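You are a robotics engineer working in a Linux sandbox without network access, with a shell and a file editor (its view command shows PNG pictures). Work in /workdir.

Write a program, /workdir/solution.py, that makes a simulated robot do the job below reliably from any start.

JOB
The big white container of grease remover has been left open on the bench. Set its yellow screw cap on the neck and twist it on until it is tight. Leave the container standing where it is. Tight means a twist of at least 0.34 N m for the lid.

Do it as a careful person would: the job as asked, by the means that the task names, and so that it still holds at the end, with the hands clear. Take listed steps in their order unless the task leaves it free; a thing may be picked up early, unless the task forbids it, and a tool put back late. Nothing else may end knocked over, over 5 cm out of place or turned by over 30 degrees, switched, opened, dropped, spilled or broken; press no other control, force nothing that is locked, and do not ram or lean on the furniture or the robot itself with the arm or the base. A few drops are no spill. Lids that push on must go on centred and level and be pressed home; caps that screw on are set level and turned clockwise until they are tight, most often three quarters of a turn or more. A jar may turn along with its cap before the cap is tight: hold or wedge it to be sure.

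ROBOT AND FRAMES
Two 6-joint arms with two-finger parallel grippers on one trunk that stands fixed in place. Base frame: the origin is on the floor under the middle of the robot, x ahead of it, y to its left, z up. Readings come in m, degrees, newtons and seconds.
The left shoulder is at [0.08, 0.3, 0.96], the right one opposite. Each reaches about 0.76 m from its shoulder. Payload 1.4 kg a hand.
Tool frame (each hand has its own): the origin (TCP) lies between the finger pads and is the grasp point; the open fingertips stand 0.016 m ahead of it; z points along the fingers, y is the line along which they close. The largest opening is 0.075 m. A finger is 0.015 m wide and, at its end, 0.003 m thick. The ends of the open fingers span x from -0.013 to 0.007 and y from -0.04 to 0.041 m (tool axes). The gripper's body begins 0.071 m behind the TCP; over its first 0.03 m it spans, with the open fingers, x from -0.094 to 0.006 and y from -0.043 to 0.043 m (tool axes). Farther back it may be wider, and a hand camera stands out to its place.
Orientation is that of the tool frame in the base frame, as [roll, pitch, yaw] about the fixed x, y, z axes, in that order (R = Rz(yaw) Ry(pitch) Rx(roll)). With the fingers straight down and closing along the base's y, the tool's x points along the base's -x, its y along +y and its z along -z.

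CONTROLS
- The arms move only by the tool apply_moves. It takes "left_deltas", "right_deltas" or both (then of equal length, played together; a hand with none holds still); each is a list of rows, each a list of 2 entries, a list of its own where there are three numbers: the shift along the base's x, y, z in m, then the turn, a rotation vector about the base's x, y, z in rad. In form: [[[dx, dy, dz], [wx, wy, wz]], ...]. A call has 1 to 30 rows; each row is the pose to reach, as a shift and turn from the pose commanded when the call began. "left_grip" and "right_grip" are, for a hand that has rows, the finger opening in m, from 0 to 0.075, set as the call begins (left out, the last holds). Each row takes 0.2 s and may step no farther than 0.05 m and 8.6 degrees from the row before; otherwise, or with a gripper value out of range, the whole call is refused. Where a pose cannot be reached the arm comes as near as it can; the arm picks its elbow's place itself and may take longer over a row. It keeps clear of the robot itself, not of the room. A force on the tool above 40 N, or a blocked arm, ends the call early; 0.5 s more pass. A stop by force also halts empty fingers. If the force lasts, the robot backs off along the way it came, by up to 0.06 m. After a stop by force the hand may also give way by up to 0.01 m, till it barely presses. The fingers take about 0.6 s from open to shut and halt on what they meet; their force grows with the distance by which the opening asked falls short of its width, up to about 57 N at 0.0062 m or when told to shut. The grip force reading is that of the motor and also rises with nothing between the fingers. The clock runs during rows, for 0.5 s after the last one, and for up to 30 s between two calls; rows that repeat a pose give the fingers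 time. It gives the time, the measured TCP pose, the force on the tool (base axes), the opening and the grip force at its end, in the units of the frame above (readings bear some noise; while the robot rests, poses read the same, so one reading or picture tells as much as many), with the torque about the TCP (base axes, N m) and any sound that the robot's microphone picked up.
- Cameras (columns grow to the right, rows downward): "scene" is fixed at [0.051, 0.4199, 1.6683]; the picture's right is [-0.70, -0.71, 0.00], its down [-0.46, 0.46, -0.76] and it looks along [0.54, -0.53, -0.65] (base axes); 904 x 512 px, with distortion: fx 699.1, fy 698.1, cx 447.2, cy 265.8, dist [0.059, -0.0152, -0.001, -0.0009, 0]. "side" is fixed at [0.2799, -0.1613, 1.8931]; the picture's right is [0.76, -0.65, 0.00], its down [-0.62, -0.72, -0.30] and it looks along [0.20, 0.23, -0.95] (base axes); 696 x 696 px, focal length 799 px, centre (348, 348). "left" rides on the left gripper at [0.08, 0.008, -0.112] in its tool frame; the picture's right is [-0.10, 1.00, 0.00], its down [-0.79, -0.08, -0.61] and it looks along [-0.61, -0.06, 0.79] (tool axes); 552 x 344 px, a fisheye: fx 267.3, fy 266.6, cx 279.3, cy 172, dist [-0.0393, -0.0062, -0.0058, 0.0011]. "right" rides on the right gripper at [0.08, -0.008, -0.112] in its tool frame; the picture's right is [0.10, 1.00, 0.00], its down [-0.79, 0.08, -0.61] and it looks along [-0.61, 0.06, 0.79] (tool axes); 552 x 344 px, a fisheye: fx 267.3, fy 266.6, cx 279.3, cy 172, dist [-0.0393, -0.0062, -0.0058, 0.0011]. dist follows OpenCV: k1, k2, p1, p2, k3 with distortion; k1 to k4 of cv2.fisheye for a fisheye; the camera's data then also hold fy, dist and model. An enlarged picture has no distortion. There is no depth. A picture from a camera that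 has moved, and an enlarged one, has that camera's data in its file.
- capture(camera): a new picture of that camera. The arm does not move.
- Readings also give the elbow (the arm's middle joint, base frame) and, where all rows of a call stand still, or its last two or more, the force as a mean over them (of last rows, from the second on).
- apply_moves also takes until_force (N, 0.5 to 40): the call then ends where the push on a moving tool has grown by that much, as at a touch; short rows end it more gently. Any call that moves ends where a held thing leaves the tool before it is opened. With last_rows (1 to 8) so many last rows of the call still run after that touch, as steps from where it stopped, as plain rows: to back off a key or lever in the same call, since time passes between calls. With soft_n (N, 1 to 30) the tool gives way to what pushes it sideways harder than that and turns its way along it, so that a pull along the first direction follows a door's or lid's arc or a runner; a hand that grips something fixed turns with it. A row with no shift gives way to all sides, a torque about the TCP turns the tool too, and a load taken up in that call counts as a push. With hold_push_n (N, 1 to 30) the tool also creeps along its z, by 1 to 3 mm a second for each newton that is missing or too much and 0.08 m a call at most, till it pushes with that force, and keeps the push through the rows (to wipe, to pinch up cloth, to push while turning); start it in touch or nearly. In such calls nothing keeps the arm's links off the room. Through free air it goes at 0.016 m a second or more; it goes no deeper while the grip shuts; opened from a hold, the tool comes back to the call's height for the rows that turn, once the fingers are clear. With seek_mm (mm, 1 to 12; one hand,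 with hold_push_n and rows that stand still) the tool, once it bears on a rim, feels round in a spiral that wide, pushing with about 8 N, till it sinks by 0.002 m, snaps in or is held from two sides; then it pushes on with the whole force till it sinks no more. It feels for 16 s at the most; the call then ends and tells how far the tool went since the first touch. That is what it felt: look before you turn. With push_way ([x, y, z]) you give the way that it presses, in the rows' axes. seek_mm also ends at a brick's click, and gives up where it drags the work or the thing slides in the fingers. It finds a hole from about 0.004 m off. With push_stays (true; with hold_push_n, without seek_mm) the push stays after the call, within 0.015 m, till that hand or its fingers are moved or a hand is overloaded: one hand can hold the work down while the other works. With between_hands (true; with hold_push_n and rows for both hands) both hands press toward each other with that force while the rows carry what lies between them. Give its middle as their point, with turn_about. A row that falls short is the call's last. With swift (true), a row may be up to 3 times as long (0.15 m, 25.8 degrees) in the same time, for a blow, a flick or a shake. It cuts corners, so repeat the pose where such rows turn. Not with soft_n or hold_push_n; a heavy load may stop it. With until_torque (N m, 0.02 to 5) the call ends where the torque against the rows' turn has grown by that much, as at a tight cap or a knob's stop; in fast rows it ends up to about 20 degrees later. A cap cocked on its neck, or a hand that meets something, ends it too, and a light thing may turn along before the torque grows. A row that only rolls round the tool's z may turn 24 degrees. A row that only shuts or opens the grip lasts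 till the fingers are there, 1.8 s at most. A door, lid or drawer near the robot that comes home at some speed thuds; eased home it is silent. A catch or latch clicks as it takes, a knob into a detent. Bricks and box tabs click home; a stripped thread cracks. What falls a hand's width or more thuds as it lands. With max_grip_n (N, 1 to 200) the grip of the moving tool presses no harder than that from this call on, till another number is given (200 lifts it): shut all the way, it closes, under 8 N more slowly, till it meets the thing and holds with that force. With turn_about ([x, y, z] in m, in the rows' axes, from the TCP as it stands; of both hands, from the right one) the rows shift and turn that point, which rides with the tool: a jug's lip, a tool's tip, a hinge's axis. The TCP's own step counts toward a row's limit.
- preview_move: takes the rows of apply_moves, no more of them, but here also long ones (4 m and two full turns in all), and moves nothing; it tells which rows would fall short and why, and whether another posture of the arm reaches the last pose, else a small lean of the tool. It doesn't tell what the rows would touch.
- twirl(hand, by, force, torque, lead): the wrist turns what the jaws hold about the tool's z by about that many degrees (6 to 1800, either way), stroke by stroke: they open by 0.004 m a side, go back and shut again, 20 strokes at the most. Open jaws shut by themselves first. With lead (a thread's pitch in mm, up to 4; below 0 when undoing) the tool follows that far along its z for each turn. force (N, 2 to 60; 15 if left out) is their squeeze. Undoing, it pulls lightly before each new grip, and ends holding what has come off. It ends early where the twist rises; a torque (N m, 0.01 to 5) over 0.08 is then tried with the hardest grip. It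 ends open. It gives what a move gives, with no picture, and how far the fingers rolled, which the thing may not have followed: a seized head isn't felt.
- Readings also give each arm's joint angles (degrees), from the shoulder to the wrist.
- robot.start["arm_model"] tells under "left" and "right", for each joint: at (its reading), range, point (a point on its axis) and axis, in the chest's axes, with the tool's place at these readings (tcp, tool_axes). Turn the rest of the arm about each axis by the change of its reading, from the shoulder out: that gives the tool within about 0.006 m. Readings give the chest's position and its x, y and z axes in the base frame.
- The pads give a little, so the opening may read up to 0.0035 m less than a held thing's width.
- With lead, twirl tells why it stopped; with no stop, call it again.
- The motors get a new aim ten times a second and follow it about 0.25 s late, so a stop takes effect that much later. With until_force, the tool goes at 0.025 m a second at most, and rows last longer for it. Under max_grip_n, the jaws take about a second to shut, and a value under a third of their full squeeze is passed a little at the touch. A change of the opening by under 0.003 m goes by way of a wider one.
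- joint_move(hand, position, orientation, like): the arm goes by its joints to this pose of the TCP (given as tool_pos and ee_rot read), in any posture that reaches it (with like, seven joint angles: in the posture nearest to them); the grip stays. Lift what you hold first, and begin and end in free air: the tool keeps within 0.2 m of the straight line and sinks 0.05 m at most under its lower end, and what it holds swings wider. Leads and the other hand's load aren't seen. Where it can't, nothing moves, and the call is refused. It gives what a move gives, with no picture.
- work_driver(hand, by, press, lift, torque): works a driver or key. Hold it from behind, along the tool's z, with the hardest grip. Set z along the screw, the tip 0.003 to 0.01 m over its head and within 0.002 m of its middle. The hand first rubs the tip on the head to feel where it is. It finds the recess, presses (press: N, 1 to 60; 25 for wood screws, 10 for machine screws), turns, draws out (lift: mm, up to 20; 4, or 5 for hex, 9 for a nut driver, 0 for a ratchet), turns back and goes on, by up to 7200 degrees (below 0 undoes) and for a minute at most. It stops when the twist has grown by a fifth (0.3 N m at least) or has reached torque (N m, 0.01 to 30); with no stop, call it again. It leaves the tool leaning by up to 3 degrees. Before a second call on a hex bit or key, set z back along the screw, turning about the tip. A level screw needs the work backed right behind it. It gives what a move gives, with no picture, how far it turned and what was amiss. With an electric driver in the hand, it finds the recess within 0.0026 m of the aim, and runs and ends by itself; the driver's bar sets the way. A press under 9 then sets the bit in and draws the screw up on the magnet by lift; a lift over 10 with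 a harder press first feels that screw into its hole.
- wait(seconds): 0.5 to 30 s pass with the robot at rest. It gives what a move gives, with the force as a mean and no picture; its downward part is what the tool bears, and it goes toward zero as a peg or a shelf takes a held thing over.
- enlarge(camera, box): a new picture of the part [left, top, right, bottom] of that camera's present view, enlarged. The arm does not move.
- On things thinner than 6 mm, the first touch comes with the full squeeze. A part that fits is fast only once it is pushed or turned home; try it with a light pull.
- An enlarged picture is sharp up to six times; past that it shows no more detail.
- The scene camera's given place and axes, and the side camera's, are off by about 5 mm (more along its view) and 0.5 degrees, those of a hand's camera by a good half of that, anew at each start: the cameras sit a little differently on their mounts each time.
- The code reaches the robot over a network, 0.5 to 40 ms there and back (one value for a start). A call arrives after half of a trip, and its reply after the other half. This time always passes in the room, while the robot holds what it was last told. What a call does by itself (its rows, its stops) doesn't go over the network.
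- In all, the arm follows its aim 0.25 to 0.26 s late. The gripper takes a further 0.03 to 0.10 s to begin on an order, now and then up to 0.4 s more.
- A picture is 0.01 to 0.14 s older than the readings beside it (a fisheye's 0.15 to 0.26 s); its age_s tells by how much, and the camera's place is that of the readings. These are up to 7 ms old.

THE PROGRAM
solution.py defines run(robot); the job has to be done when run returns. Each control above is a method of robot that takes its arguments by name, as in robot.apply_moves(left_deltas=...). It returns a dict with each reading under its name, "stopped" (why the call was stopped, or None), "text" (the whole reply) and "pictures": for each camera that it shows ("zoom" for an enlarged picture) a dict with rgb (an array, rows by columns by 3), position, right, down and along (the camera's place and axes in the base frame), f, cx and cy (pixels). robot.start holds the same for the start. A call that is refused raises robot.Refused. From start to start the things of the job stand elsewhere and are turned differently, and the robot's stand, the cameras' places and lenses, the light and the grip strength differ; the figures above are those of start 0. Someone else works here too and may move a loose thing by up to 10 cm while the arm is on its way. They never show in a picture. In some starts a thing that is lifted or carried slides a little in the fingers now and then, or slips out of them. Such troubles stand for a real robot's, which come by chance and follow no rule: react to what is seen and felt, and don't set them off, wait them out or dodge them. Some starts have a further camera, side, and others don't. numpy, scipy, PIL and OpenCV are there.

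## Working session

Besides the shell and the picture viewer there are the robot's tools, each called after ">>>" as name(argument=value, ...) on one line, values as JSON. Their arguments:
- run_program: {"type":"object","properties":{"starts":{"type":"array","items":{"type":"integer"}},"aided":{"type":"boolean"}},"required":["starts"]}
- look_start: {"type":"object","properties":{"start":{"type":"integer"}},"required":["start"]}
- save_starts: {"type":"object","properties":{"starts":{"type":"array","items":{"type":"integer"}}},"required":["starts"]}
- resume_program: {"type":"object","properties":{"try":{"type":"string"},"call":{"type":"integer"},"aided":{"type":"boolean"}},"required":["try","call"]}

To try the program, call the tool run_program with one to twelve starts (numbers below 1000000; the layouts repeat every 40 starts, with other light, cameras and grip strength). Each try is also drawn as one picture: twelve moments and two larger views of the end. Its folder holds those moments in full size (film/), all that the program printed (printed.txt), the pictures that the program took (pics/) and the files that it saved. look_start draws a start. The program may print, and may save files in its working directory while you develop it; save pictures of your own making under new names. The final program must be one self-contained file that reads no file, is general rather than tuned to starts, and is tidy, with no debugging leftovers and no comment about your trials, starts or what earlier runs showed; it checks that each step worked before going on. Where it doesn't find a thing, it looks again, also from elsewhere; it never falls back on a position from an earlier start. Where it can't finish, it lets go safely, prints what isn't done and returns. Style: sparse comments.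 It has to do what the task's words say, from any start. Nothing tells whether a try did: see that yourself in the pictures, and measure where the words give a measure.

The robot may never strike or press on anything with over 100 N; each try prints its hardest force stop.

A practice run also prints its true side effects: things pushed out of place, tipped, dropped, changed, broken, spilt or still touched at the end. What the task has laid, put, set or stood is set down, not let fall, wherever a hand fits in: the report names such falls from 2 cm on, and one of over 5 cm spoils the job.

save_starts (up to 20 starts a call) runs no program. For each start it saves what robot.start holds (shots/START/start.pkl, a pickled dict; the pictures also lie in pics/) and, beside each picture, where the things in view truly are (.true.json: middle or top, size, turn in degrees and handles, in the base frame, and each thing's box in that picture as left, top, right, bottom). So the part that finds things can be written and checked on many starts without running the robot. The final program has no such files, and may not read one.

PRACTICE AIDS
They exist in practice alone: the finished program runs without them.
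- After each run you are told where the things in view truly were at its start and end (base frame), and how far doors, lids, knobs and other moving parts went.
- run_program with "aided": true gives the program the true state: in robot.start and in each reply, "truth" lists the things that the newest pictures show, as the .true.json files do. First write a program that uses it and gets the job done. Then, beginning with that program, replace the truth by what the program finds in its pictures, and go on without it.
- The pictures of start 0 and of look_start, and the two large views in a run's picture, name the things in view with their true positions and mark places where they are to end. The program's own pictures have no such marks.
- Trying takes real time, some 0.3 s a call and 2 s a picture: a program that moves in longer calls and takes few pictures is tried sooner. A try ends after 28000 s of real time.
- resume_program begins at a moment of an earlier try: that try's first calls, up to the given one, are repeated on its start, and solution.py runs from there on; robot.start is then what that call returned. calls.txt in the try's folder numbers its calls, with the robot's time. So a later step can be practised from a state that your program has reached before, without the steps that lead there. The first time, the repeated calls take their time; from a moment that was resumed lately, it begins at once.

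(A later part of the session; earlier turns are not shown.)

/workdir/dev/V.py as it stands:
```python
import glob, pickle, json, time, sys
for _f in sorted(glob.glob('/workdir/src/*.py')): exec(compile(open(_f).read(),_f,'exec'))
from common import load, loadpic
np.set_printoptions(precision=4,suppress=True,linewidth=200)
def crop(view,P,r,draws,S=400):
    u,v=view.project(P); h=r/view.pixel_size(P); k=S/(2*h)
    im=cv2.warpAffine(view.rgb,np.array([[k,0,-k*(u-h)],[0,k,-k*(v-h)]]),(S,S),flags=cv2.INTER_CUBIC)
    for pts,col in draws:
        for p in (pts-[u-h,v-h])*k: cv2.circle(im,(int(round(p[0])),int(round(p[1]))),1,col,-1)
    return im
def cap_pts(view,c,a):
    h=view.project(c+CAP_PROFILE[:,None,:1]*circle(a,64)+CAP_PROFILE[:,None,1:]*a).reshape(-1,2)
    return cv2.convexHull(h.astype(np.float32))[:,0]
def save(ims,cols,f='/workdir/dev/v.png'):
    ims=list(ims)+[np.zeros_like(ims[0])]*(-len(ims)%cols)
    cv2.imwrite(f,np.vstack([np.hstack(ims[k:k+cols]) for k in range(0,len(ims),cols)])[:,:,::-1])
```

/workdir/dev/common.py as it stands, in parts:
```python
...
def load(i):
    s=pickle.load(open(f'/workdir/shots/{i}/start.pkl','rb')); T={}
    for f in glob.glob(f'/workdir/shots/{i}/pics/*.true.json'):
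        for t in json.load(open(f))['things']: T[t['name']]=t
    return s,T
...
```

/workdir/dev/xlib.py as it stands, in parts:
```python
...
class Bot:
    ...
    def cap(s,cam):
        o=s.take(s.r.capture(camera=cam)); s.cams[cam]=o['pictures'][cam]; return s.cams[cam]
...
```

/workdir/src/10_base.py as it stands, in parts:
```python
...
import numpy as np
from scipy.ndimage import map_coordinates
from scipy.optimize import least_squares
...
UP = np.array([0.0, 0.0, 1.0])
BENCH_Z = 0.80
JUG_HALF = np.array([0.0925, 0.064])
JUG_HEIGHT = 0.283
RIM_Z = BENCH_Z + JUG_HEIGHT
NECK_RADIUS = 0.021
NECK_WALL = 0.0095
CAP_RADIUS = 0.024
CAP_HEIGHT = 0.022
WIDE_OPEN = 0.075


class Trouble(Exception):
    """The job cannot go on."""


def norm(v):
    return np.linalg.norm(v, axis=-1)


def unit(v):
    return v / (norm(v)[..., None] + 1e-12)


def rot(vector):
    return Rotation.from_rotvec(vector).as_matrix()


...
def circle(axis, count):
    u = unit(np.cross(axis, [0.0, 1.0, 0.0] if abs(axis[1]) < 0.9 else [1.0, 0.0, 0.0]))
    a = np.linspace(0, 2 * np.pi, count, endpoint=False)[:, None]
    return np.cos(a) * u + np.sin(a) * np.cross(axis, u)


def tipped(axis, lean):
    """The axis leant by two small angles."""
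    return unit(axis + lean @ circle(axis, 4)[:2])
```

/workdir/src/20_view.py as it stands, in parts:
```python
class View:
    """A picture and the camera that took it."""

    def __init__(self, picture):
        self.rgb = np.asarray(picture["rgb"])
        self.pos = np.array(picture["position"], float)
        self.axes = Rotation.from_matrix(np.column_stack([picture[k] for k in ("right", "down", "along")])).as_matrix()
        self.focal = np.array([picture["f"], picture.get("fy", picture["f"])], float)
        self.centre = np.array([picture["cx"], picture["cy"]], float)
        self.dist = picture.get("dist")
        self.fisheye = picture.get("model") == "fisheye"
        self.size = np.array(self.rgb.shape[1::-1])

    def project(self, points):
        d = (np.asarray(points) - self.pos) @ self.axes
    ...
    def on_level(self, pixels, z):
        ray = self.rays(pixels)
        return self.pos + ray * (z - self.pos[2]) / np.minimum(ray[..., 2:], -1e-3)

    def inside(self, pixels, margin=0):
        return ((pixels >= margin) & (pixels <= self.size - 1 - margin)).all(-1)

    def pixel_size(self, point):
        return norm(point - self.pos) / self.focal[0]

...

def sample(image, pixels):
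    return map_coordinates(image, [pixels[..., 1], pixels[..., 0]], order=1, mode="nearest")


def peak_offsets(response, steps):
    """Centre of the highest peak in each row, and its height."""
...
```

View /workdir/dev/v.png

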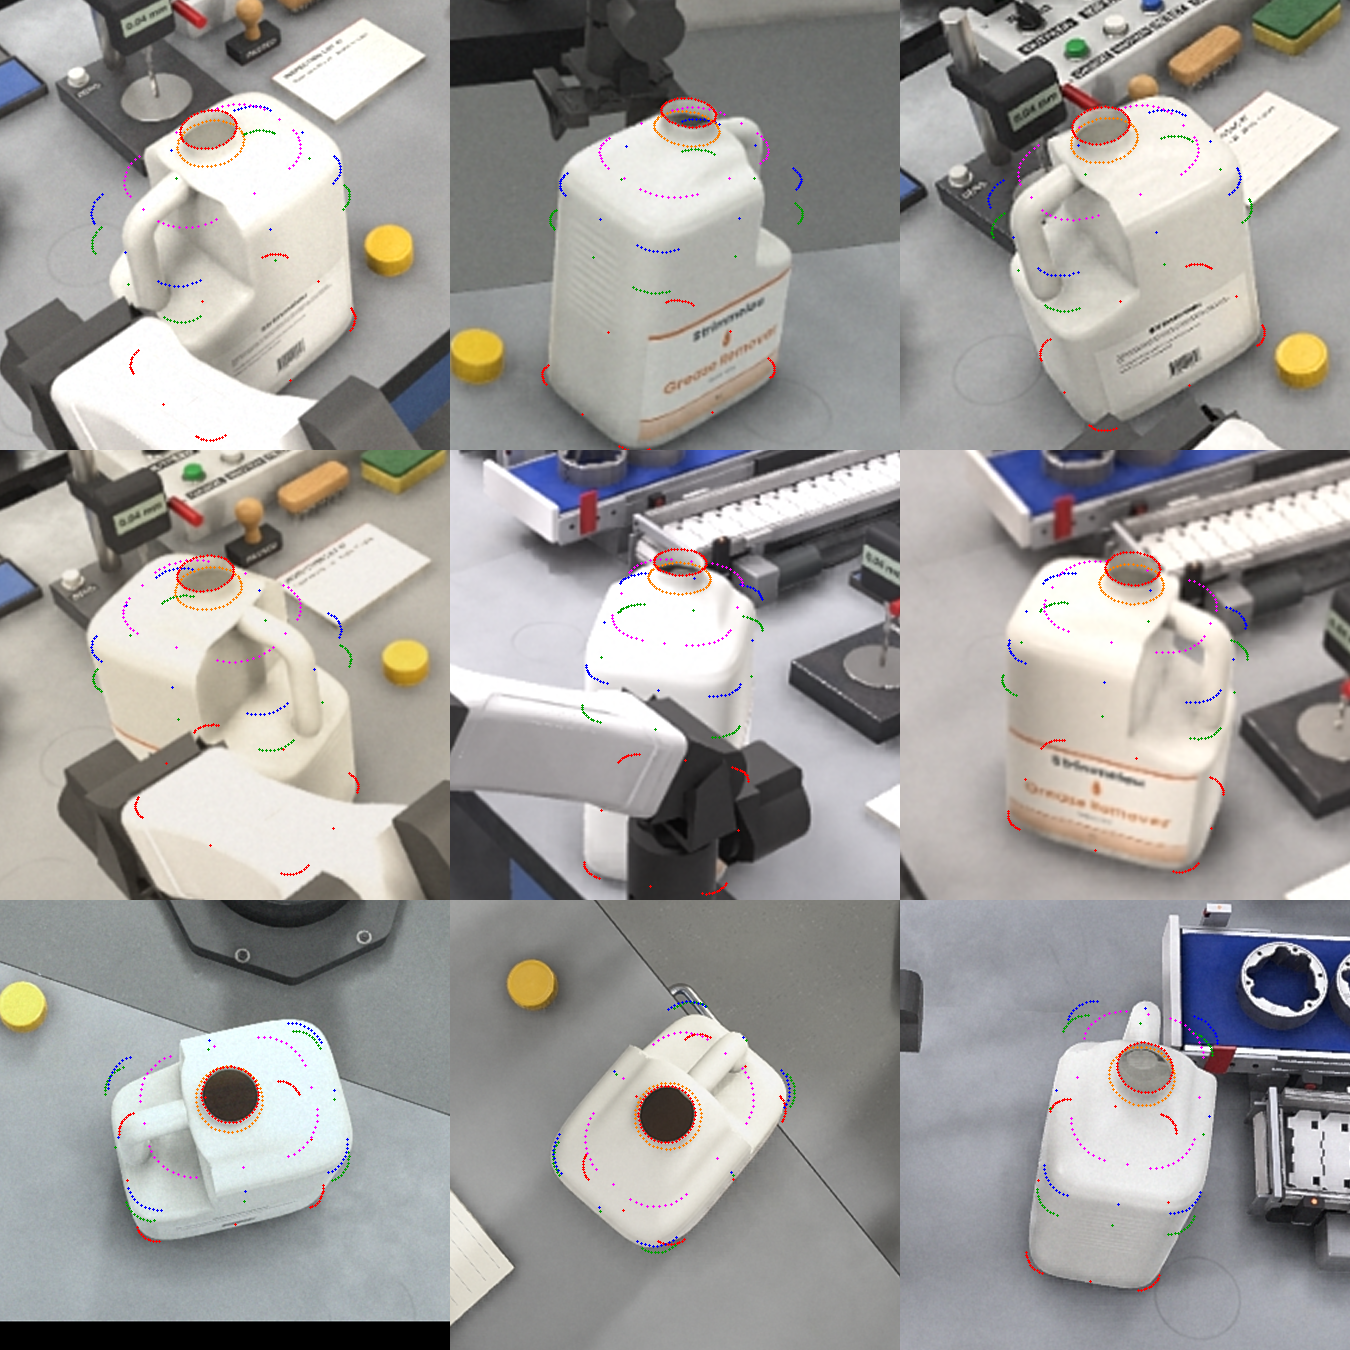

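```bash
cd /workdir; python - <<'EOF'
s=open('src/10_base.py').read()
a=s.index('BENCH_Z'); b=s.index('class Trouble')
s=s[:a]+'''BENCH_Z = 0.80
MOUTH_Z = BENCH_Z + 0.271
NECK_RADIUS = 0.021
CAP_RADIUS = 0.024
CAP_HEIGHT = 0.022
CAP_ON_BENCH = BENCH_Z + CAP_HEIGHT / 2
CAP_ON_THREAD = 0.023
CAP_SEATED = 0.007
WIDE_OPEN = 0.075


'''+s[b:]
open('src/10_base.py','w').write(s)
EOF
cat > src/30_neck.py <<'EOF'
def wall_depth(view, centre):
    """How far down the neck's flaring inner wall shows from this view."""
    return np.interp(unit(view.pos - centre)[..., 2], [0.55, 0.92], [0.0132, 0.0095])


def neck_outline(view, centre, axis, wall, count=120):
    """Pixels and outward normals of the rim and of the inner wall's lower edge, for one centre or
    many; which of them show, and which have the dark mouth on their inner side."""
    ring = circle(axis, count)
    sight = unit(view.pos - centre)
    near = unit(np.cross(axis, np.cross(sight, axis))) @ ring.T
    wall = np.asarray(wall)[..., None]
    pixels, normals = [], []
    for middle in (centre, centre - wall * axis):
        uv = view.project(middle[..., None, :] + NECK_RADIUS * ring)
        normal = unit(np.roll(uv, -1, -2) - np.roll(uv, 1, -2))[..., ::-1] * [-1, 1]
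        pixels.append(uv)
        normals.append(normal)
    rise = np.clip(sight @ axis, 0.1, 1)[..., None]
    hidden = np.minimum(0.9, 0.15 + wall * np.sqrt(1 - rise**2) / rise / (2 * NECK_RADIUS))
    every = np.ones(near.shape, bool)
    return (np.concatenate(pixels, -2), np.concatenate(normals, -2),
            np.concatenate([every, near < -hidden], -1), np.concatenate([near > 0.1, every], -1))


def neck_likeness(view, centres, blur):
    uv, normals, seen, dark = neck_outline(view, centres, UP, wall_depth(view, centres), 28)
    along = (nearest(view.edges(blur), uv) * normals).sum(-1) * view.inside(uv)
    return (np.where(dark, along, 0.5 * np.abs(along)) * seen).sum(-1) / seen.sum(-1)


def fit_neck(view, guess, reach, free_tilt=False):
    """Middle and axis of the neck's mouth as this view has them, and the share of its outline found."""
    pixel = view.pixel_size(guess)
    sight = unit(guess - view.pos)
    blur = max(1.0, 0.0009 / pixel)
    span = np.arange(-reach, reach, 0.9 * blur * pixel)
    starts = guess + np.stack(np.meshgrid(span, span), -1).reshape(-1, 2) @ circle(sight, 4)[:2]
    start = starts[neck_likeness(view, starts, blur).argmax()]
    grey = np.log(view.grey(1.0) + 25)
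    wall = wall_depth(view, start)
    spread = np.r_[[np.radians(5.0 if free_tilt else 0.05)] * 2, 0.001, 0.03]
    x = np.zeros(6)

    def outline(y):
        return neck_outline(view, start + y[:3], tipped(UP, y[3:5]), wall + y[5])

    for window in (0.003, 0.002, 0.0012, 0.0008):
        uv, normals, seen, dark = outline(x)
        steps = np.arange(-1, 1.001, 0.05) * max(window / pixel, 2.5)
        slope = np.gradient(sample(grey, uv[:, None] + steps[:, None] * normals[:, None]), steps, axis=1)
        offset, strength = peak_offsets(np.where(dark[:, None], slope, np.abs(slope)), steps)
        found = uv + offset[:, None] * normals
        weight = seen * view.inside(uv) * np.clip(strength / 0.02, 0, 1)

        def misfit(y):
            return ((found - outline(y)[0]) * normals).sum(1) * pixel / 0.0002

        x = least_squares(lambda y: np.r_[misfit(y) * weight, np.r_[y[3:], y[:3] @ sight] / spread], x, max_nfev=15,
                          x_scale=[0.001] * 3 + [0.03] * 2 + [0.001], loss=data_loss(len(uv))).x
    good = (np.abs(misfit(x)) < max(2.0, pixel / 0.0003)) & (weight > 0.3)
    return start + x[:3], tipped(UP, x[3:5]), good[seen].mean()


def data_loss(count):
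    """A soft L1 loss on the first residuals and a square one on the priors after them."""
    def loss(z):
        root = np.sqrt(1 + z[:count])
        rho = np.array([z, np.ones_like(z), np.zeros_like(z)])
        rho[:, :count] = 2 * (root - 1), 1 / root, -0.5 / root**3
        return rho
    return loss


EOF
python - <<'EOF'
s=open('/workdir/src/20_view.py').read()
s=s.replace('''        self.size = np.array(self.rgb.shape[1::-1])
''','''        self.size = np.array(self.rgb.shape[1::-1])
        self.edge_maps = {}
''')
s=s.replace('''

def sample(image''','''
    def edges(self, blur):
        """The way that brightness rises at each pixel, of a length near 1 at any clear edge."""
        if blur not in self.edge_maps:
            slope = np.dstack(np.gradient(np.log(self.grey(blur) + 25))[::-1])
            self.edge_maps[blur] = slope / (norm(slope)[..., None] + 0.03 / blur)
        return self.edge_maps[blur]


def nearest(image, pixels):
    at = np.clip(np.rint(pixels), 0, np.array(image.shape[1::-1]) - 1).astype(int)
    return image[at[..., 1], at[..., 0]]


def sample(image''')
open('/workdir/src/20_view.py','w').write(s)
EOF
cat > src/35_jug.py <<'EOF'
def rounded_level(z, back, front, half_width, corner):
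    ring = circle(UP, 24)
    side = np.sign(ring.round(6) + 1e-9)
    x = np.where(side[:, 0] > 0, front - corner, back + corner)
    return np.column_stack([x, side[:, 1] * (half_width - corner), np.full(24, z - MOUTH_Z + BENCH_Z)]) + corner * ring


JUG_PARTS = [
    np.vstack([rounded_level(0.004, -0.089, 0.089, 0.061, 0.022), rounded_level(0.122, -0.091, 0.091, 0.063, 0.024)]),
    np.vstack([rounded_level(0.1, -0.091, 0.035, 0.063, 0.024), rounded_level(0.207, -0.088, 0.035, 0.061, 0.022),
               rounded_level(0.232, -0.06, 0.03, 0.052, 0.012), rounded_level(0.254, -0.024, 0.024, 0.024, 0.024)]),
    np.vstack([rounded_level(0.12, 0.068, 0.09, 0.011, 0.01), rounded_level(0.218, 0.066, 0.088, 0.011, 0.01),
               rounded_level(0.243, 0.02, 0.066, 0.011, 0.01)]),
    np.vstack([rounded_level(z, -0.021, 0.021, 0.021, 0.021) for z in (0.25, 0.271)]),
]


def jug_outline(view, mouth, yaw):
    """Pixels and outward normals along the container's silhouette, its handle at the heading yaw."""
    turn = rot(UP * np.radians(yaw))
    hulls = [cv2.convexHull(view.project(mouth + part @ turn.T).astype(np.float32))[:, 0] for part in JUG_PARTS]
    sides = [np.roll(hull, -1, 0) - hull for hull in hulls]
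    outward = [unit(side)[:, ::-1] * [1, -1] for side in sides]
    pixels, normals = [], []
    for hull, side, normal in zip(hulls, sides, outward):
        run = np.r_[0, np.cumsum(norm(side))]
        at = np.arange(0, run[-1], 0.005 / view.pixel_size(mouth))
        k = np.searchsorted(run, at, "right") - 1
        pixels.append(hull[k] + unit(side[k]) * (at - run[k])[:, None])
        normals.append(normal[k])
    pixels, normals = np.vstack(pixels), np.vstack(normals)
    depth = np.array([(pixels @ normal.T - (hull * normal).sum(1)).max(1) for hull, normal in zip(hulls, outward)])
    shown = depth.min(0) > -1.0
    return pixels[shown], normals[shown]


def silhouette_likeness(view, mouth, yaw):
    uv, normals = jug_outline(view, mouth, yaw)
    pixel = view.pixel_size(mouth)
    across = uv[:, None] + np.linspace(-0.004, 0.004, 5)[:, None] / pixel * normals[:, None]
    fall = -(nearest(view.edges(1.2), across) * normals[:, None]).sum(-1)
    return ((np.maximum(fall, -0.4 * fall) ** 2).max(1) * view.inside(uv)).mean()


def pale_shoulder(view, mouth):
    """Share of the surface round the neck that is as pale as the container."""
    toward = unit((view.pos - mouth) * [1, 1, 0])
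    ring = circle(UP, 36)
    ring = ring[ring @ toward > -0.2]
    points = mouth + np.vstack([0.028 * ring - 0.018 * UP, 0.04 * ring - 0.028 * UP])
    colours = nearest(view.rgb, view.project(points)).astype(float)
    return np.mean((colours.min(1) > 1.05 * np.median(view.rgb[::8, ::8])) & (np.ptp(colours, axis=1) < 0.25 * colours.max(1)))


def jug_sightings(view, low, high):
    """Places in a box of the bench where this view may show the container:
    (score, mouth, likeness at each of YAWS), the best first."""
    grid = np.stack(np.meshgrid(np.arange(low[0], high[0], 0.0025), np.arange(low[1], high[1], 0.0025), MOUTH_Z), -1)[:, :, 0]
    blur = round(max(1.0, 0.0014 / view.pixel_size(grid.mean((0, 1)))), 1)
    likeness = np.array([neck_likeness(view, row, blur) for row in grid])
    peaks = (likeness == maximum_filter(likeness, 9)) & (likeness > 0.15)
    ranked = sorted(((like * pale_shoulder(view, mouth), *mouth) for like, mouth in zip(likeness[peaks], grid[peaks])), reverse=True)
    sightings = []
    for like, *mouth in ranked[:4]:
        by_yaw = np.array([silhouette_likeness(view, np.array(mouth), yaw) for yaw in YAWS])
        sightings.append((np.sqrt(like * by_yaw.max()), np.array(mouth), by_yaw))
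    return sorted(sightings, key=lambda sighting: -sighting[0])


YAWS = np.arange(0, 360, 6)


EOF
sed -i 's/from scipy.ndimage import map_coordinates/from scipy.ndimage import map_coordinates, maximum_filter/' src/10_base.py
cat > dev/t6.py <<'EOF'
from V import *
import os
ims=[]; res=[]
for i in sorted(map(int,os.listdir('../shots'))):
    s,T=load(i); j=T.get('grease remover container'); n=np.array(j['centre']); n[2]=MOUTH_Z; o=f'{i:6d}'
    for cam in ('side','scene'):
        v=View(s['pictures'][cam]); t=time.time(); S=jug_sightings(v,(.5,-.22),(.87,.44))
        sc,m,by=S[0]; y=YAWS[by.argmax()]; e=norm(m-n); dy=(y-j['yaw']+180)%360-180
        o+=f" | {cam} {sc:.2f} next {S[1][0] if len(S)>1 else 0:.2f} sil {by.max():.2f} e {e*1e3:4.0f} dy {dy:4.0f} {'BAD' if e>.03 or abs(dy)>12 else '   '}"
        if e>.03 or abs(dy)>12: ims.append(crop(v,n-.11*UP,.25,[(jug_outline(v,m,y)[0],(255,0,0))],S=330))
    print(o,round(time.time()-t,1))
if ims: save(ims[:16],4)
EOF
cd dev; python t6.py
```

```text
     0 | side 0.57 next 0.21 sil 0.52 e    8 dy    4     | scene 0.45 next 0.32 sil 0.40 e    6 dy    4     0.6
     1 | side 0.57 next 0.23 sil 0.53 e    4 dy   -2     | scene 0.59 next 0.16 sil 0.59 e   11 dy    4     0.6
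     2 | side 0.62 next 0.17 sil 0.54 e    6 dy    4     | scene 0.56 next 0.17 sil 0.54 e    6 dy   -2     0.6
     3 | side 0.60 next 0.25 sil 0.64 e    3 dy    1     | scene 0.50 next 0.32 sil 0.58 e   15 dy    1     0.6
     4 | side 0.61 next 0.22 sil 0.56 e    3 dy    1     | scene 0.55 next 0.13 sil 0.51 e    6 dy    1     0.6
     5 | side 0.55 next 0.20 sil 0.58 e    3 dy    0     | scene 0.55 next 0.36 sil 0.54 e   11 dy    0     0.6
     6 | side 0.51 next 0.23 sil 0.44 e    1 dy    4     | scene 0.41 next 0.32 sil 0.30 e    4 dy   -2     0.6
     7 | side 0.59 next 0.18 sil 0.61 e    2 dy    2     | scene 0.49 next 0.25 sil 0.43 e   16 dy   -4     0.6
     8 | side 0.65 next 0.14 sil 0.60 e    1 dy    2     | scene 0.42 next 0.32 sil 0.35 e   14 dy   -4     0.6
     9 | side 0.59 next 0.23 sil 0.52 e    5 dy    0     | scene 0.60 next 0.19 sil 0.64 e    3 dy    0     0.6
    10 | side 0.55 next 0.22 sil 0.49 e    9 dy   -4     | scene 0.46 next 0.31 sil 0.40 e   18 dy   -4     0.6
    11 | side 0.67 next 0.18 sil 0.61 e    3 dy   -3     | scene 0.50 next 0.26 sil 0.44 e   19 dy    3     0.6
    12 | side 0.67 next 0.19 sil 0.62 e    8 dy    1     | scene 0.54 next 0.19 sil 0.54 e   10 dy    1     0.6
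    13 | side 0.61 next 0.20 sil 0.62 e    1 dy    1     | scene 0.51 next 0.27 sil 0.53 e   10 dy    1     0.6
    14 | side 0.62 next 0.24 sil 0.56 e    5 dy    2     | scene 0.53 next 0.28 sil 0.47 e   13 dy    2     0.6
    15 | side 0.67 next 0.20 sil 0.61 e    0 dy   -1     | scene 0.57 next 0.24 sil 0.52 e   19 dy   -1     0.6
    16 | side 0.55 next 0.19 sil 0.55 e    3 dy   -1     | scene 0.45 next 0.22 sil 0.34 e   25 dy   -1     0.6
    17 | side 0.65 next 0.23 sil 0.57 e    3 dy   -2     | scene 0.42 next 0.21 sil 0.33 e    4 dy   -2     0.6
    18 | side 0.67 next 0.20 sil 0.66 e    4 dy    1     | scene 0.50 next 0.31 sil 0.49 e    8 dy    1     0.6
    19 | side 0.63 next 0.27 sil 0.56 e   10 dy   -1     | scene 0.52 next 0.28 sil 0.47 e   13 dy   -1     0.6
    20 | side 0.63 next 0.15 sil 0.63 e    3 dy   -2     | scene 0.52 next 0.22 sil 0.54 e   24 dy   -2     0.6
    21 | side 0.63 next 0.17 sil 0.58 e    3 dy    0     | scene 0.37 next 0.33 sil 0.25 e    4 dy    0     0.6
    22 | side 0.60 next 0.19 sil 0.50 e    3 dy   -1     | scene 0.46 next 0.27 sil 0.40 e   13 dy   -1     0.6
    23 | side 0.59 next 0.19 sil 0.59 e    5 dy   -3     | scene 0.57 next 0.23 sil 0.56 e   17 dy    3     0.6
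    24 | side 0.64 next 0.21 sil 0.59 e    2 dy    1     | scene 0.43 next 0.29 sil 0.32 e   21 dy    1     0.6
    25 | side 0.67 next 0.18 sil 0.62 e    9 dy   -1     | scene 0.48 next 0.23 sil 0.41 e   26 dy   -1     0.6
    26 | side 0.60 next 0.22 sil 0.52 e   11 dy   -1     | scene 0.49 next 0.29 sil 0.36 e   18 dy   -1     0.6
    27 | side 0.55 next 0.26 sil 0.48 e    7 dy    3     | scene 0.52 next 0.25 sil 0.44 e   15 dy    3     0.6
    28 | side 0.62 next 0.21 sil 0.58 e    9 dy    1     | scene 0.44 next 0.35 sil 0.43 e   38 dy   -5 BAD 0.6
    29 | side 0.66 next 0.18 sil 0.60 e    5 dy    0     | scene 0.57 next 0.31 sil 0.53 e   13 dy    0     0.6
    30 | side 0.58 next 0.26 sil 0.55 e    3 dy    2     | scene 0.47 next 0.22 sil 0.36 e   10 dy    2     0.6
    31 | side 0.63 next 0.24 sil 0.57 e    4 dy   -1     | scene 0.48 next 0.37 sil 0.43 e   10 dy   -1     0.6
    32 | side 0.63 next 0.22 sil 0.57 e   10 dy    4     | scene 0.55 next 0.30 sil 0.51 e    7 dy   -2     0.6
    33 | side 0.64 next 0.22 sil 0.58 e    6 dy    0     | scene 0.52 next 0.26 sil 0.44 e    5 dy    6     0.6
    34 | side 0.69 next 0.18 sil 0.65 e    8 dy    0     | scene 0.50 next 0.22 sil 0.44 e    7 dy    0     0.6
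    35 | side 0.64 next 0.22 sil 0.61 e    7 dy    3     | scene 0.45 next 0.29 sil 0.38 e   20 dy   -3     0.6
    36 | side 0.61 next 0.14 sil 0.53 e    3 dy    3     | scene 0.58 next 0.23 sil 0.58 e   10 dy    3     0.6
    37 | side 0.61 next 0.12 sil 0.58 e    3 dy   -1     | scene 0.54 next 0.26 sil 0.46 e    9 dy   -1     0.6
    38 | side 0.64 next 0.16 sil 0.64 e    2 dy    2     | scene 0.52 next 0.34 sil 0.48 e    7 dy    2     0.6
    39 | side 0.58 next 0.27 sil 0.52 e    4 dy    1     | scene 0.39 next 0.21 sil 0.27 e   15 dy   -5     0.6
  5041 | side 0.68 next 0.17 sil 0.61 e    5 dy   -2     | scene 0.46 next 0.33 sil 0.39 e    4 dy   -2     0.6
  7082 | side 0.64 next 0.22 sil 0.58 e    5 dy   -2     | scene 0.49 next 0.29 sil 0.45 e    4 dy   -2     0.6
  9123 | side 0.59 next 0.23 sil 0.61 e    5 dy    1     | scene 0.48 next 0.28 sil 0.42 e   13 dy    1     0.6
 11164 | side 0.56 next 0.20 sil 0.48 e    5 dy    1     | scene 0.47 next 0.31 sil 0.45 e    7 dy   -5     0.6
 13205 | side 0.66 next 0.18 sil 0.59 e    3 dy    0     | scene 0.61 next 0.34 sil 0.62 e    5 dy    0     0.6
 15246 | side 0.60 next 0.22 sil 0.52 e    3 dy   -2     | scene 0.51 next 0.32 sil 0.45 e    8 dy   -2     0.6
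317287 | side 0.67 next 0.17 sil 0.61 e    6 dy    2     | scene 0.54 next 0.23 sil 0.47 e   13 dy    2     0.6
419328 | side 0.62 next 0.21 sil 0.58 e    2 dy   -4     | scene 0.41 next 0.28 sil 0.31 e    7 dy   -4     0.6
521369 | side 0.63 next 0.22 sil 0.54 e    3 dy    0     | scene 0.59 next 0.12 sil 0.61 e    5 dy    0     0.6
923410 | side 0.55 next 0.23 sil 0.50 e    4 dy    2     | scene 0.42 next 0.31 sil 0.35 e   16 dy    2     0.6
```

```bash
cd /workdir/dev; cat > t7.py <<'EOF'
from V import *
ims=[]
for i in range(0,40,2):
    s,T=load(i)
    for cam in ('side','scene'):
        v=View(s['pictures'][cam]); X,Y=np.meshgrid(np.arange(.75,.35,-.0028),np.arange(.45,-.45,-.0028),indexing='ij')
        uv=v.project(np.dstack([X,Y,np.full_like(X,.8)])).astype(np.float32); ims.append(np.pad(cv2.remap(v.rgb,uv[...,0],uv[...,1],1),((2,2),(2,2),(0,0))))
save(ims,4)
EOF
python t7.py
```

```text
(no output)
```

View /workdir/dev/v.png

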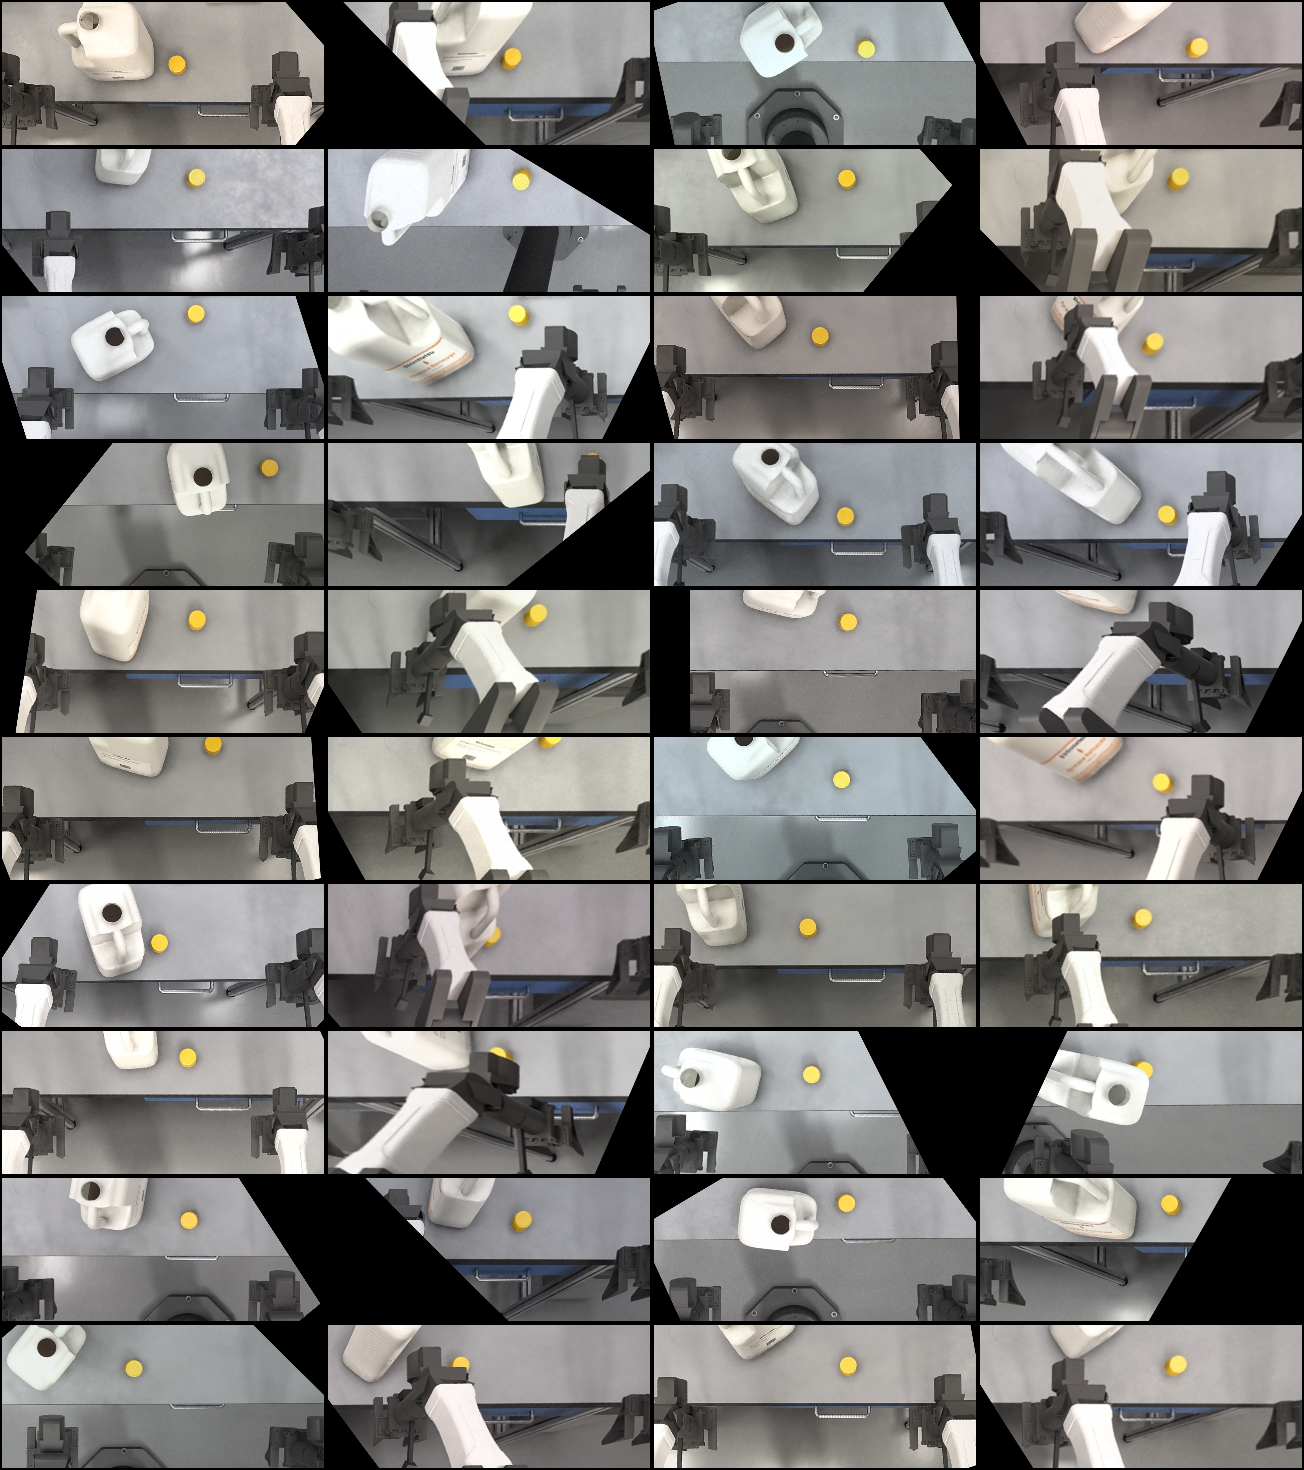

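```bash
cd /workdir; cat > src/40_cap.py <<'EOF'
CAP_PROFILE = np.array([[0.0212, 0.011], [0.0222, 0.0107], [0.0229, 0.0100], [0.0232, 0.009],
                        [0.0240, -0.0105], [0.0236, -0.011]])
BEARINGS = circle(UP, 144)[:, :2]


def yellow_patches(view):
    """Labels of the patches of the cap's hue, their middles, their strongly yellow areas (px),
    and a picture of the yellow's strength."""
    if view.patches is None:
        image = cv2.GaussianBlur(view.rgb.astype(np.float32), (0, 0), 0.9)
        thin = image[::6, ::6].reshape(-1, 3)
        plain = thin[(np.ptp(thin, axis=1) < 0.3 * thin.max(1)) & (thin.min(1) > 40) & (thin.max(1) < 245)]
        if len(plain) > 50:
            image /= np.median(plain / plain.mean(1, keepdims=True), 0)
        r, g, b = np.moveaxis(image, -1, 0)
        yellow = (np.minimum(r, 1.7 * g - 0.7 * b) - b - 2 * np.maximum(g - r, 0)) / (r + 12)
        count, labels, _, middles = cv2.connectedComponentsWithStats((yellow > 0.2).astype(np.uint8))
        view.patches = labels, middles, np.bincount(labels[yellow > 0.36], minlength=count), r - b
    return view.patches


def cap_outline(view, centre, reach):
    """Edge pixels and outward normals of the yellow patch near a point, or None."""
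    labels, middles, areas, colour = yellow_patches(view)
    pixel = view.pixel_size(centre)
    apart = norm(middles - view.project(centre)) * pixel
    worth = areas * (areas * pixel**2 > 1.5e-4) * (apart < reach + CAP_RADIUS) / (1 + (apart / (reach + 0.01))**2)
    if worth.max() <= 0:
        return None
    patch = labels == worth.argmax()
    patch &= colour > 0.3 * np.percentile(colour[patch], 70)
    contours = cv2.findContours(patch.astype(np.uint8), cv2.RETR_EXTERNAL, cv2.CHAIN_APPROX_NONE)[0]
    edge = max(contours, key=len)[:, 0].astype(float)
    gap = max(2, len(edge) // 90)
    normals = unit(np.roll(edge, -gap, 0) - np.roll(edge, gap, 0))[:, ::-1] * [-1, 1]
    keep = np.flatnonzero(view.inside(edge, 3))[::max(1, len(edge) // 240)]
    if len(keep) < 20:
        return None
    edge, normals = edge[keep], normals[keep]
    steps = np.arange(-3.5, 3.51, 0.25)
    slope = -np.gradient(sample(colour, edge[:, None] + steps[:, None] * normals[:, None]), axis=1)
    return edge + peak_offsets(slope, steps)[0][:, None] * normals, normals


def outside_cap(view, edge, centre, axis):
    """How far (m) each pixel lies outside the cap's silhouette, and the silhouette's normal there."""
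    ring = circle(axis, 64)
    hull = view.project(centre + CAP_PROFILE[:, None, :1] * ring + CAP_PROFILE[:, None, 1:] * axis).reshape(-1, 2)
    beyond = edge @ BEARINGS.T - (hull @ BEARINGS.T).max(0)
    return beyond.max(1) * view.pixel_size(centre), BEARINGS[beyond.argmax(1)]


class CapFit:
    """The cap's pose that explains its outline in one or more views. Edges that lie inside the
    silhouette are taken for things in front of the cap."""

    def __init__(self, views, centre, axis=UP, reach=0.02, tilt_sd=10.0, height_sd=0.03):
        shots = [(view, cap_outline(view, centre, reach)) for view in views]
        shots = [(view, *outline) for view, outline in shots if outline]
        self.centre, self.axis, self.share, self.error, self.ok = centre, axis, 0.0, np.full(5, np.inf), False
        if not shots:
            return
        prior = 1 / np.array([0.03, 0.03, height_sd, np.radians(tilt_sd), np.radians(tilt_sd)])
        x = np.zeros(5)

        def gaps(y):
            return [outside_cap(view, edge, centre + y[:3], tipped(axis, y[3:])) for view, edge, _ in shots]

        for tolerance in (0.012, 0.005, 0.002, 0.001, 0.0006, 0.0004, 0.0004):
            weights, shares, spills = [], [], []
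            for (gap, normal), (view, _, seen) in zip(gaps(x), shots):
                scale = max(tolerance, 0.8 * view.pixel_size(centre))
                facing = (normal * seen).sum(1) > (0.9 if tolerance < 0.003 else 0.0)
                trust = np.where(gap > 0, 1 / (1 + gap / scale), facing / (1 + (gap / scale)**2)**2)
                weights.append(np.sqrt(trust) * 0.3 / scale)
                hits = normal[facing & (np.abs(gap) < 1.3 * scale)]
                shares.append(len(np.unique(np.arctan2(hits[:, 1], hits[:, 0]) // np.radians(15))) / 24)
                spills.append(np.mean(gap > max(0.0015, 2.5 * scale)))
            result = least_squares(lambda y: np.concatenate([g[0] * w for g, w in zip(gaps(y), weights)] + [y * prior]),
                                   x, x_scale=[0.001] * 3 + [0.03] * 2, max_nfev=6)
            x = result.x
        self.centre, self.axis, self.share = centre + x[:3], tipped(axis, x[3:]), max(shares)
        self.error = np.sqrt(np.diag(np.linalg.inv(result.jac.T @ result.jac)))
        self.ok = self.share > 0.35 and max(spills) < 0.12


def cap_sightings(view, low, high):
    """Fits of a cap on the bench to the yellow patches within a box of it, the best first."""
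    _, middles, areas, _ = yellow_patches(view)
    fits = []
    for middle, area in zip(middles[areas > 20], areas[areas > 20]):
        place = view.on_level(middle, CAP_ON_BENCH)
        if (low < place[:2]).all() and (place[:2] < high).all() and 3e-4 < area * view.pixel_size(place)**2 < 4.5e-3:
            fits.append(CapFit([view], place, reach=0.005, tilt_sd=view.angle_sd,
                               height_sd=np.radians(view.angle_sd) * norm(place - view.pos)))
    return sorted((fit for fit in fits if fit.ok), key=lambda fit: -fit.share)


def bench_edge(view):
    """The x of the bench's front edge, its innermost long straight line, and the length (m) seen of it."""
    xs, ys = np.arange(0.3, 0.74, 0.002), np.arange(-0.4, 0.4, 0.004)
    grey = np.log(view.grey(0.8) + 25)
    lines = []
    for slant in np.radians(np.arange(-3, 3.01, 0.1) * view.angle_sd):
        x, y = np.meshgrid(xs, ys, indexing="ij")
        uv = view.project(np.dstack([x + slant * y, y, np.full_like(x, BENCH_Z)]))
        rise = np.gradient(sample(grey, uv), axis=0)
        calm = np.roll(maximum_filter(np.abs(rise), (11, 1)), -10, 0) < np.maximum(0.02, 0.15 * np.abs(rise))
        lines.append((np.clip(np.abs(rise) / 0.02 - 0.6, 0, 1) * calm * view.inside(uv, 2)).sum(1) * 0.004)
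        lines[-1] = np.vstack([lines[-1], (np.abs(rise) * calm * view.inside(uv, 2)).sum(1)])
    length, strength = np.max(lines, 0)
    inner = np.flatnonzero(length > 0.6 * length.max())
    if not len(inner):
        return 0.0, 0.0
    first = max(0, inner[-1] - 4)
    best = first + strength[first:inner[-1] + 1].argmax()
    return xs[best], length[first:inner[-1] + 1].max()


EOF
python - <<'EOF'
s=open('/workdir/src/20_view.py').read()
s=s.replace('''        self.edge_maps = {}
''','''        self.angle_sd = 3.0 if on_hand else 0.5
        self.edge_maps, self.patches = {}, None
''').replace("def __init__(self, picture):","def __init__(self, picture, on_hand=False):")
open('/workdir/src/20_view.py','w').write(s)
EOF
cat > dev/t8.py <<'EOF'
from V import *
import os
ims=[]
for i in sorted(map(int,os.listdir('../shots'))):
    s,T=load(i); c=np.array(T['lid']['centre']); d=T.get('tool drawer'); e0=d['handles'][0][0]+.023 if d else .58; o=f'{i:6d}'
    for cam in ('side','scene'):
        v=View(s['pictures'][cam]); t=time.time(); F=cap_sightings(v,(.44,-.55),(.9,.45)); e,L=bench_edge(v)
        o+=f" | {cam} edge {(e-e0)*1e3:4.0f} len {L:.2f} n {len(F)} "+(f"sh {F[0].share:.2f} e {np.round((F[0].centre-c)*1e3)}" if F else '')
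        if not F or len(F)>1: ims.append(crop(v,c,.25,[(cap_pts(v,f.centre,f.axis),(255,0,0)) for f in F],S=330))
    print(o,round(time.time()-t,1))
if ims: save(ims[:16],4)
EOF
cd dev; python t8.py
```

```text
     0 | side edge   -8 len 0.56 n 1 sh 1.04 e [-7.  6. -3.] | scene edge    4 len 0.41 n 1 sh 0.92 e [ 6. -9. -1.] 0.5
     1 | side edge    2 len 0.52 n 1 sh 1.04 e [ 2.  4. -6.] | scene edge   12 len 0.63 n 1 sh 1.00 e [ 8.  2. -3.] 0.4
     2 | side edge    6 len 0.59 n 1 sh 1.00 e [ 4.  0. -2.] | scene edge   -2 len 0.67 n 1 sh 1.00 e [ 0. -8.  1.] 0.4
     3 | side edge   -4 len 0.52 n 1 sh 0.88 e [-1.  2. -3.] | scene edge   -8 len 0.34 n 0  0.5
     4 | side edge   -2 len 0.75 n 1 sh 1.04 e [ 1.  1. -2.] | scene edge    6 len 0.60 n 1 sh 1.04 e [ 4. -4. -2.] 0.4
     5 | side edge    0 len 0.58 n 1 sh 0.96 e [ 0.  3. -5.] | scene edge    2 len 0.54 n 1 sh 0.96 e [ 4.  9. -2.] 0.4
     6 | side edge    2 len 0.54 n 1 sh 0.96 e [ 3. -0. -4.] | scene edge   -4 len 0.43 n 1 sh 1.04 e [-1. -7. -2.] 0.5
     7 | side edge    0 len 0.57 n 1 sh 0.96 e [ 2.  1. -2.] | scene edge   12 len 0.43 n 1 sh 1.04 e [ 13. -14.  -2.] 0.5
     8 | side edge    0 len 0.57 n 1 sh 1.00 e [-0.  1. -4.] | scene edge  -12 len 0.50 n 1 sh 1.00 e [-8.  1. -1.] 0.5
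     9 | side edge    4 len 0.64 n 1 sh 0.83 e [ 7.  0. -3.] | scene edge    0 len 0.54 n 1 sh 1.00 e [-1.  4. -4.] 0.5
    10 | side edge    4 len 0.70 n 1 sh 1.04 e [ 6.  8. -3.] | scene edge  -20 len 0.51 n 1 sh 1.04 e [-18.  -5.  -2.] 0.5
    11 | side edge    0 len 0.61 n 1 sh 1.00 e [-0.  1. -3.] | scene edge    4 len 0.43 n 1 sh 1.04 e [7. 9. 0.] 0.5
    12 | side edge    0 len 0.54 n 1 sh 0.96 e [  1. -12.  -4.] | scene edge    6 len 0.51 n 0  0.5
    13 | side edge    2 len 0.44 n 1 sh 1.04 e [-1. -2. -4.] | scene edge   -6 len 0.33 n 1 sh 0.46 e [-6. 11. -1.] 0.6
    14 | side edge    2 len 0.54 n 1 sh 1.04 e [ 4.  5. -5.] | scene edge    2 len 0.57 n 1 sh 0.96 e [ 5. 11. -1.] 0.6
    15 | side edge    0 len 0.71 n 1 sh 0.96 e [-0. -2. -3.] | scene edge    6 len 0.63 n 1 sh 0.79 e [ 9. 17. -1.] 0.5
    16 | side edge   -2 len 0.61 n 1 sh 1.00 e [-1. -3. -3.] | scene edge    4 len 0.50 n 1 sh 1.00 e [  8. -30.  -0.] 0.5
    17 | side edge    0 len 0.62 n 1 sh 1.04 e [-2. -5. -3.] | scene edge    2 len 0.43 n 1 sh 0.62 e [ 3. -4. -1.] 0.6
    18 | side edge   -2 len 0.75 n 1 sh 1.04 e [-4.  1. -4.] | scene edge    4 len 0.37 n 0  0.5
    19 | side edge   -8 len 0.59 n 1 sh 0.92 e [-6.  8. -3.] | scene edge   12 len 0.51 n 1 sh 0.38 e [13. -4. -1.] 0.7
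    20 | side edge   -2 len 0.71 n 1 sh 0.96 e [-1.  1. -4.] | scene edge   14 len 0.51 n 1 sh 0.96 e [ 18. -22.  -1.] 0.6
    21 | side edge    2 len 0.52 n 1 sh 0.88 e [ 1. -7. -5.] | scene edge   -6 len 0.33 n 1 sh 1.00 e [-2.  9. -3.] 0.5
    22 | side edge    2 len 0.80 n 1 sh 1.04 e [ 2.  2. -1.] | scene edge  -14 len 0.60 n 1 sh 1.00 e [-12.   9.  -1.] 0.6
    23 | side edge   -2 len 0.63 n 1 sh 0.88 e [-3.  8. -4.] | scene edge  -18 len 0.52 n 1 sh 1.00 e [-18.   1.  -2.] 0.6
    24 | side edge    2 len 0.47 n 1 sh 0.92 e [ 4.  1. -3.] | scene edge   18 len 0.47 n 1 sh 0.50 e [20. -8.  0.] 0.6
    25 | side edge   -4 len 0.59 n 1 sh 0.96 e [-5. -8. -5.] | scene edge   28 len 0.45 n 1 sh 0.54 e [ 28. -10.  -0.] 0.6
    26 | side edge   -6 len 0.64 n 1 sh 1.00 e [-4. 10. -4.] | scene edge   18 len 0.64 n 1 sh 1.04 e [20. -6.  0.] 0.6
    27 | side edge  -10 len 0.67 n 1 sh 0.96 e [-6.  0. -5.] | scene edge   -4 len 0.70 n 1 sh 0.92 e [-2. 16. -3.] 0.5
    28 | side edge   -6 len 0.68 n 1 sh 1.00 e [-6.  6. -3.] | scene edge  -12 len 0.49 n 1 sh 0.46 e [-10.  32.  -0.] 0.6
    29 | side edge   -4 len 0.68 n 1 sh 0.96 e [-3.  6. -4.] | scene edge  -10 len 0.46 n 1 sh 0.54 e [-11.  -9.  -1.] 0.6
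    30 | side edge    0 len 0.48 n 1 sh 1.04 e [-1. -1. -2.] | scene edge   14 len 0.45 n 1 sh 0.58 e [14. -3. -1.] 0.6
    31 | side edge    4 len 0.55 n 1 sh 1.00 e [ 7.  4. -4.] | scene edge    0 len 0.52 n 1 sh 1.00 e [ 3.  6. -1.] 0.6
    32 | side edge    4 len 0.75 n 1 sh 1.00 e [ 3. 10. -6.] | scene edge   -6 len 0.48 n 1 sh 1.04 e [-4. -3. -2.] 0.6
    33 | side edge    4 len 0.68 n 1 sh 0.96 e [ 8. -1. -3.] | scene edge   -6 len 0.68 n 1 sh 0.92 e [-2. -2. -2.] 0.6
    34 | side edge    2 len 0.58 n 1 sh 0.96 e [ 1.  5. -5.] | scene edge   -8 len 0.36 n 1 sh 0.96 e [-8.  4. -2.] 0.6
    35 | side edge    4 len 0.64 n 1 sh 0.96 e [ 6. -4. -3.] | scene edge    6 len 0.51 n 1 sh 1.00 e [ 10. -22.  -1.] 0.6
    36 | side edge    2 len 0.80 n 1 sh 1.04 e [ 0.  4. -3.] | scene edge    2 len 0.50 n 1 sh 0.62 e [-1. 10. -1.] 0.7
    37 | side edge   -4 len 0.61 n 1 sh 1.00 e [-4. -1. -4.] | scene edge  -10 len 0.62 n 1 sh 0.88 e [-6.  6. -2.] 0.7
    38 | side edge    2 len 0.74 n 1 sh 1.00 e [ 4.  1. -2.] | scene edge    2 len 0.62 n 1 sh 1.00 e [ 4.  3. -0.] 0.6
    39 | side edge   -2 len 0.55 n 1 sh 0.96 e [-1.  2. -4.] | scene edge   14 len 0.40 n 1 sh 0.92 e [15. -7. -1.] 0.6
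  5041 | side edge   -6 len 0.80 n 1 sh 0.88 e [-6. -4. -4.] | scene edge   -2 len 0.54 n 1 sh 1.04 e [ 1.  3. -3.] 0.6
  7082 | side edge   -4 len 0.66 n 1 sh 1.04 e [-5. -2. -4.] | scene edge   -2 len 0.70 n 1 sh 0.75 e [-2.  1. -1.] 0.6
  9123 | side edge    0 len 0.45 n 1 sh 0.96 e [ 2.  3. -3.] | scene edge  -14 len 0.66 n 1 sh 1.00 e [-13.  -9.   0.] 0.5
 11164 | side edge   -2 len 0.68 n 1 sh 0.92 e [-1. -3. -5.] | scene edge  -10 len 0.67 n 1 sh 1.04 e [-7. -2. -2.] 0.5
 13205 | side edge    0 len 0.74 n 1 sh 0.92 e [-0.  0. -4.] | scene edge    2 len 0.47 n 1 sh 0.96 e [ 5.  5. -2.] 0.5
 15246 | side edge    2 len 0.58 n 1 sh 1.00 e [ 4. -1. -2.] | scene edge   -8 len 0.53 n 1 sh 1.00 e [-7.  1. -1.] 0.5
317287 | side edge   -2 len 0.69 n 1 sh 1.04 e [ -3. -10.  -5.] | scene edge    6 len 0.49 n 1 sh 1.04 e [ 8. 12. -2.] 0.4
419328 | side edge    0 len 0.57 n 1 sh 1.04 e [ 1.  4. -4.] | scene edge    4 len 0.47 n 1 sh 1.04 e [ 7.  5. -2.] 0.4
521369 | side edge    2 len 0.54 n 1 sh 0.96 e [ 4.  3. -4.] | scene edge    0 len 0.56 n 1 sh 0.71 e [-1. -7. -1.] 0.5
923410 | side edge    4 len 0.68 n 1 sh 0.92 e [ 5. -2. -4.] | scene edge   12 len 0.59 n 1 sh 0.88 e [14. -2. -2.] 0.5
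```

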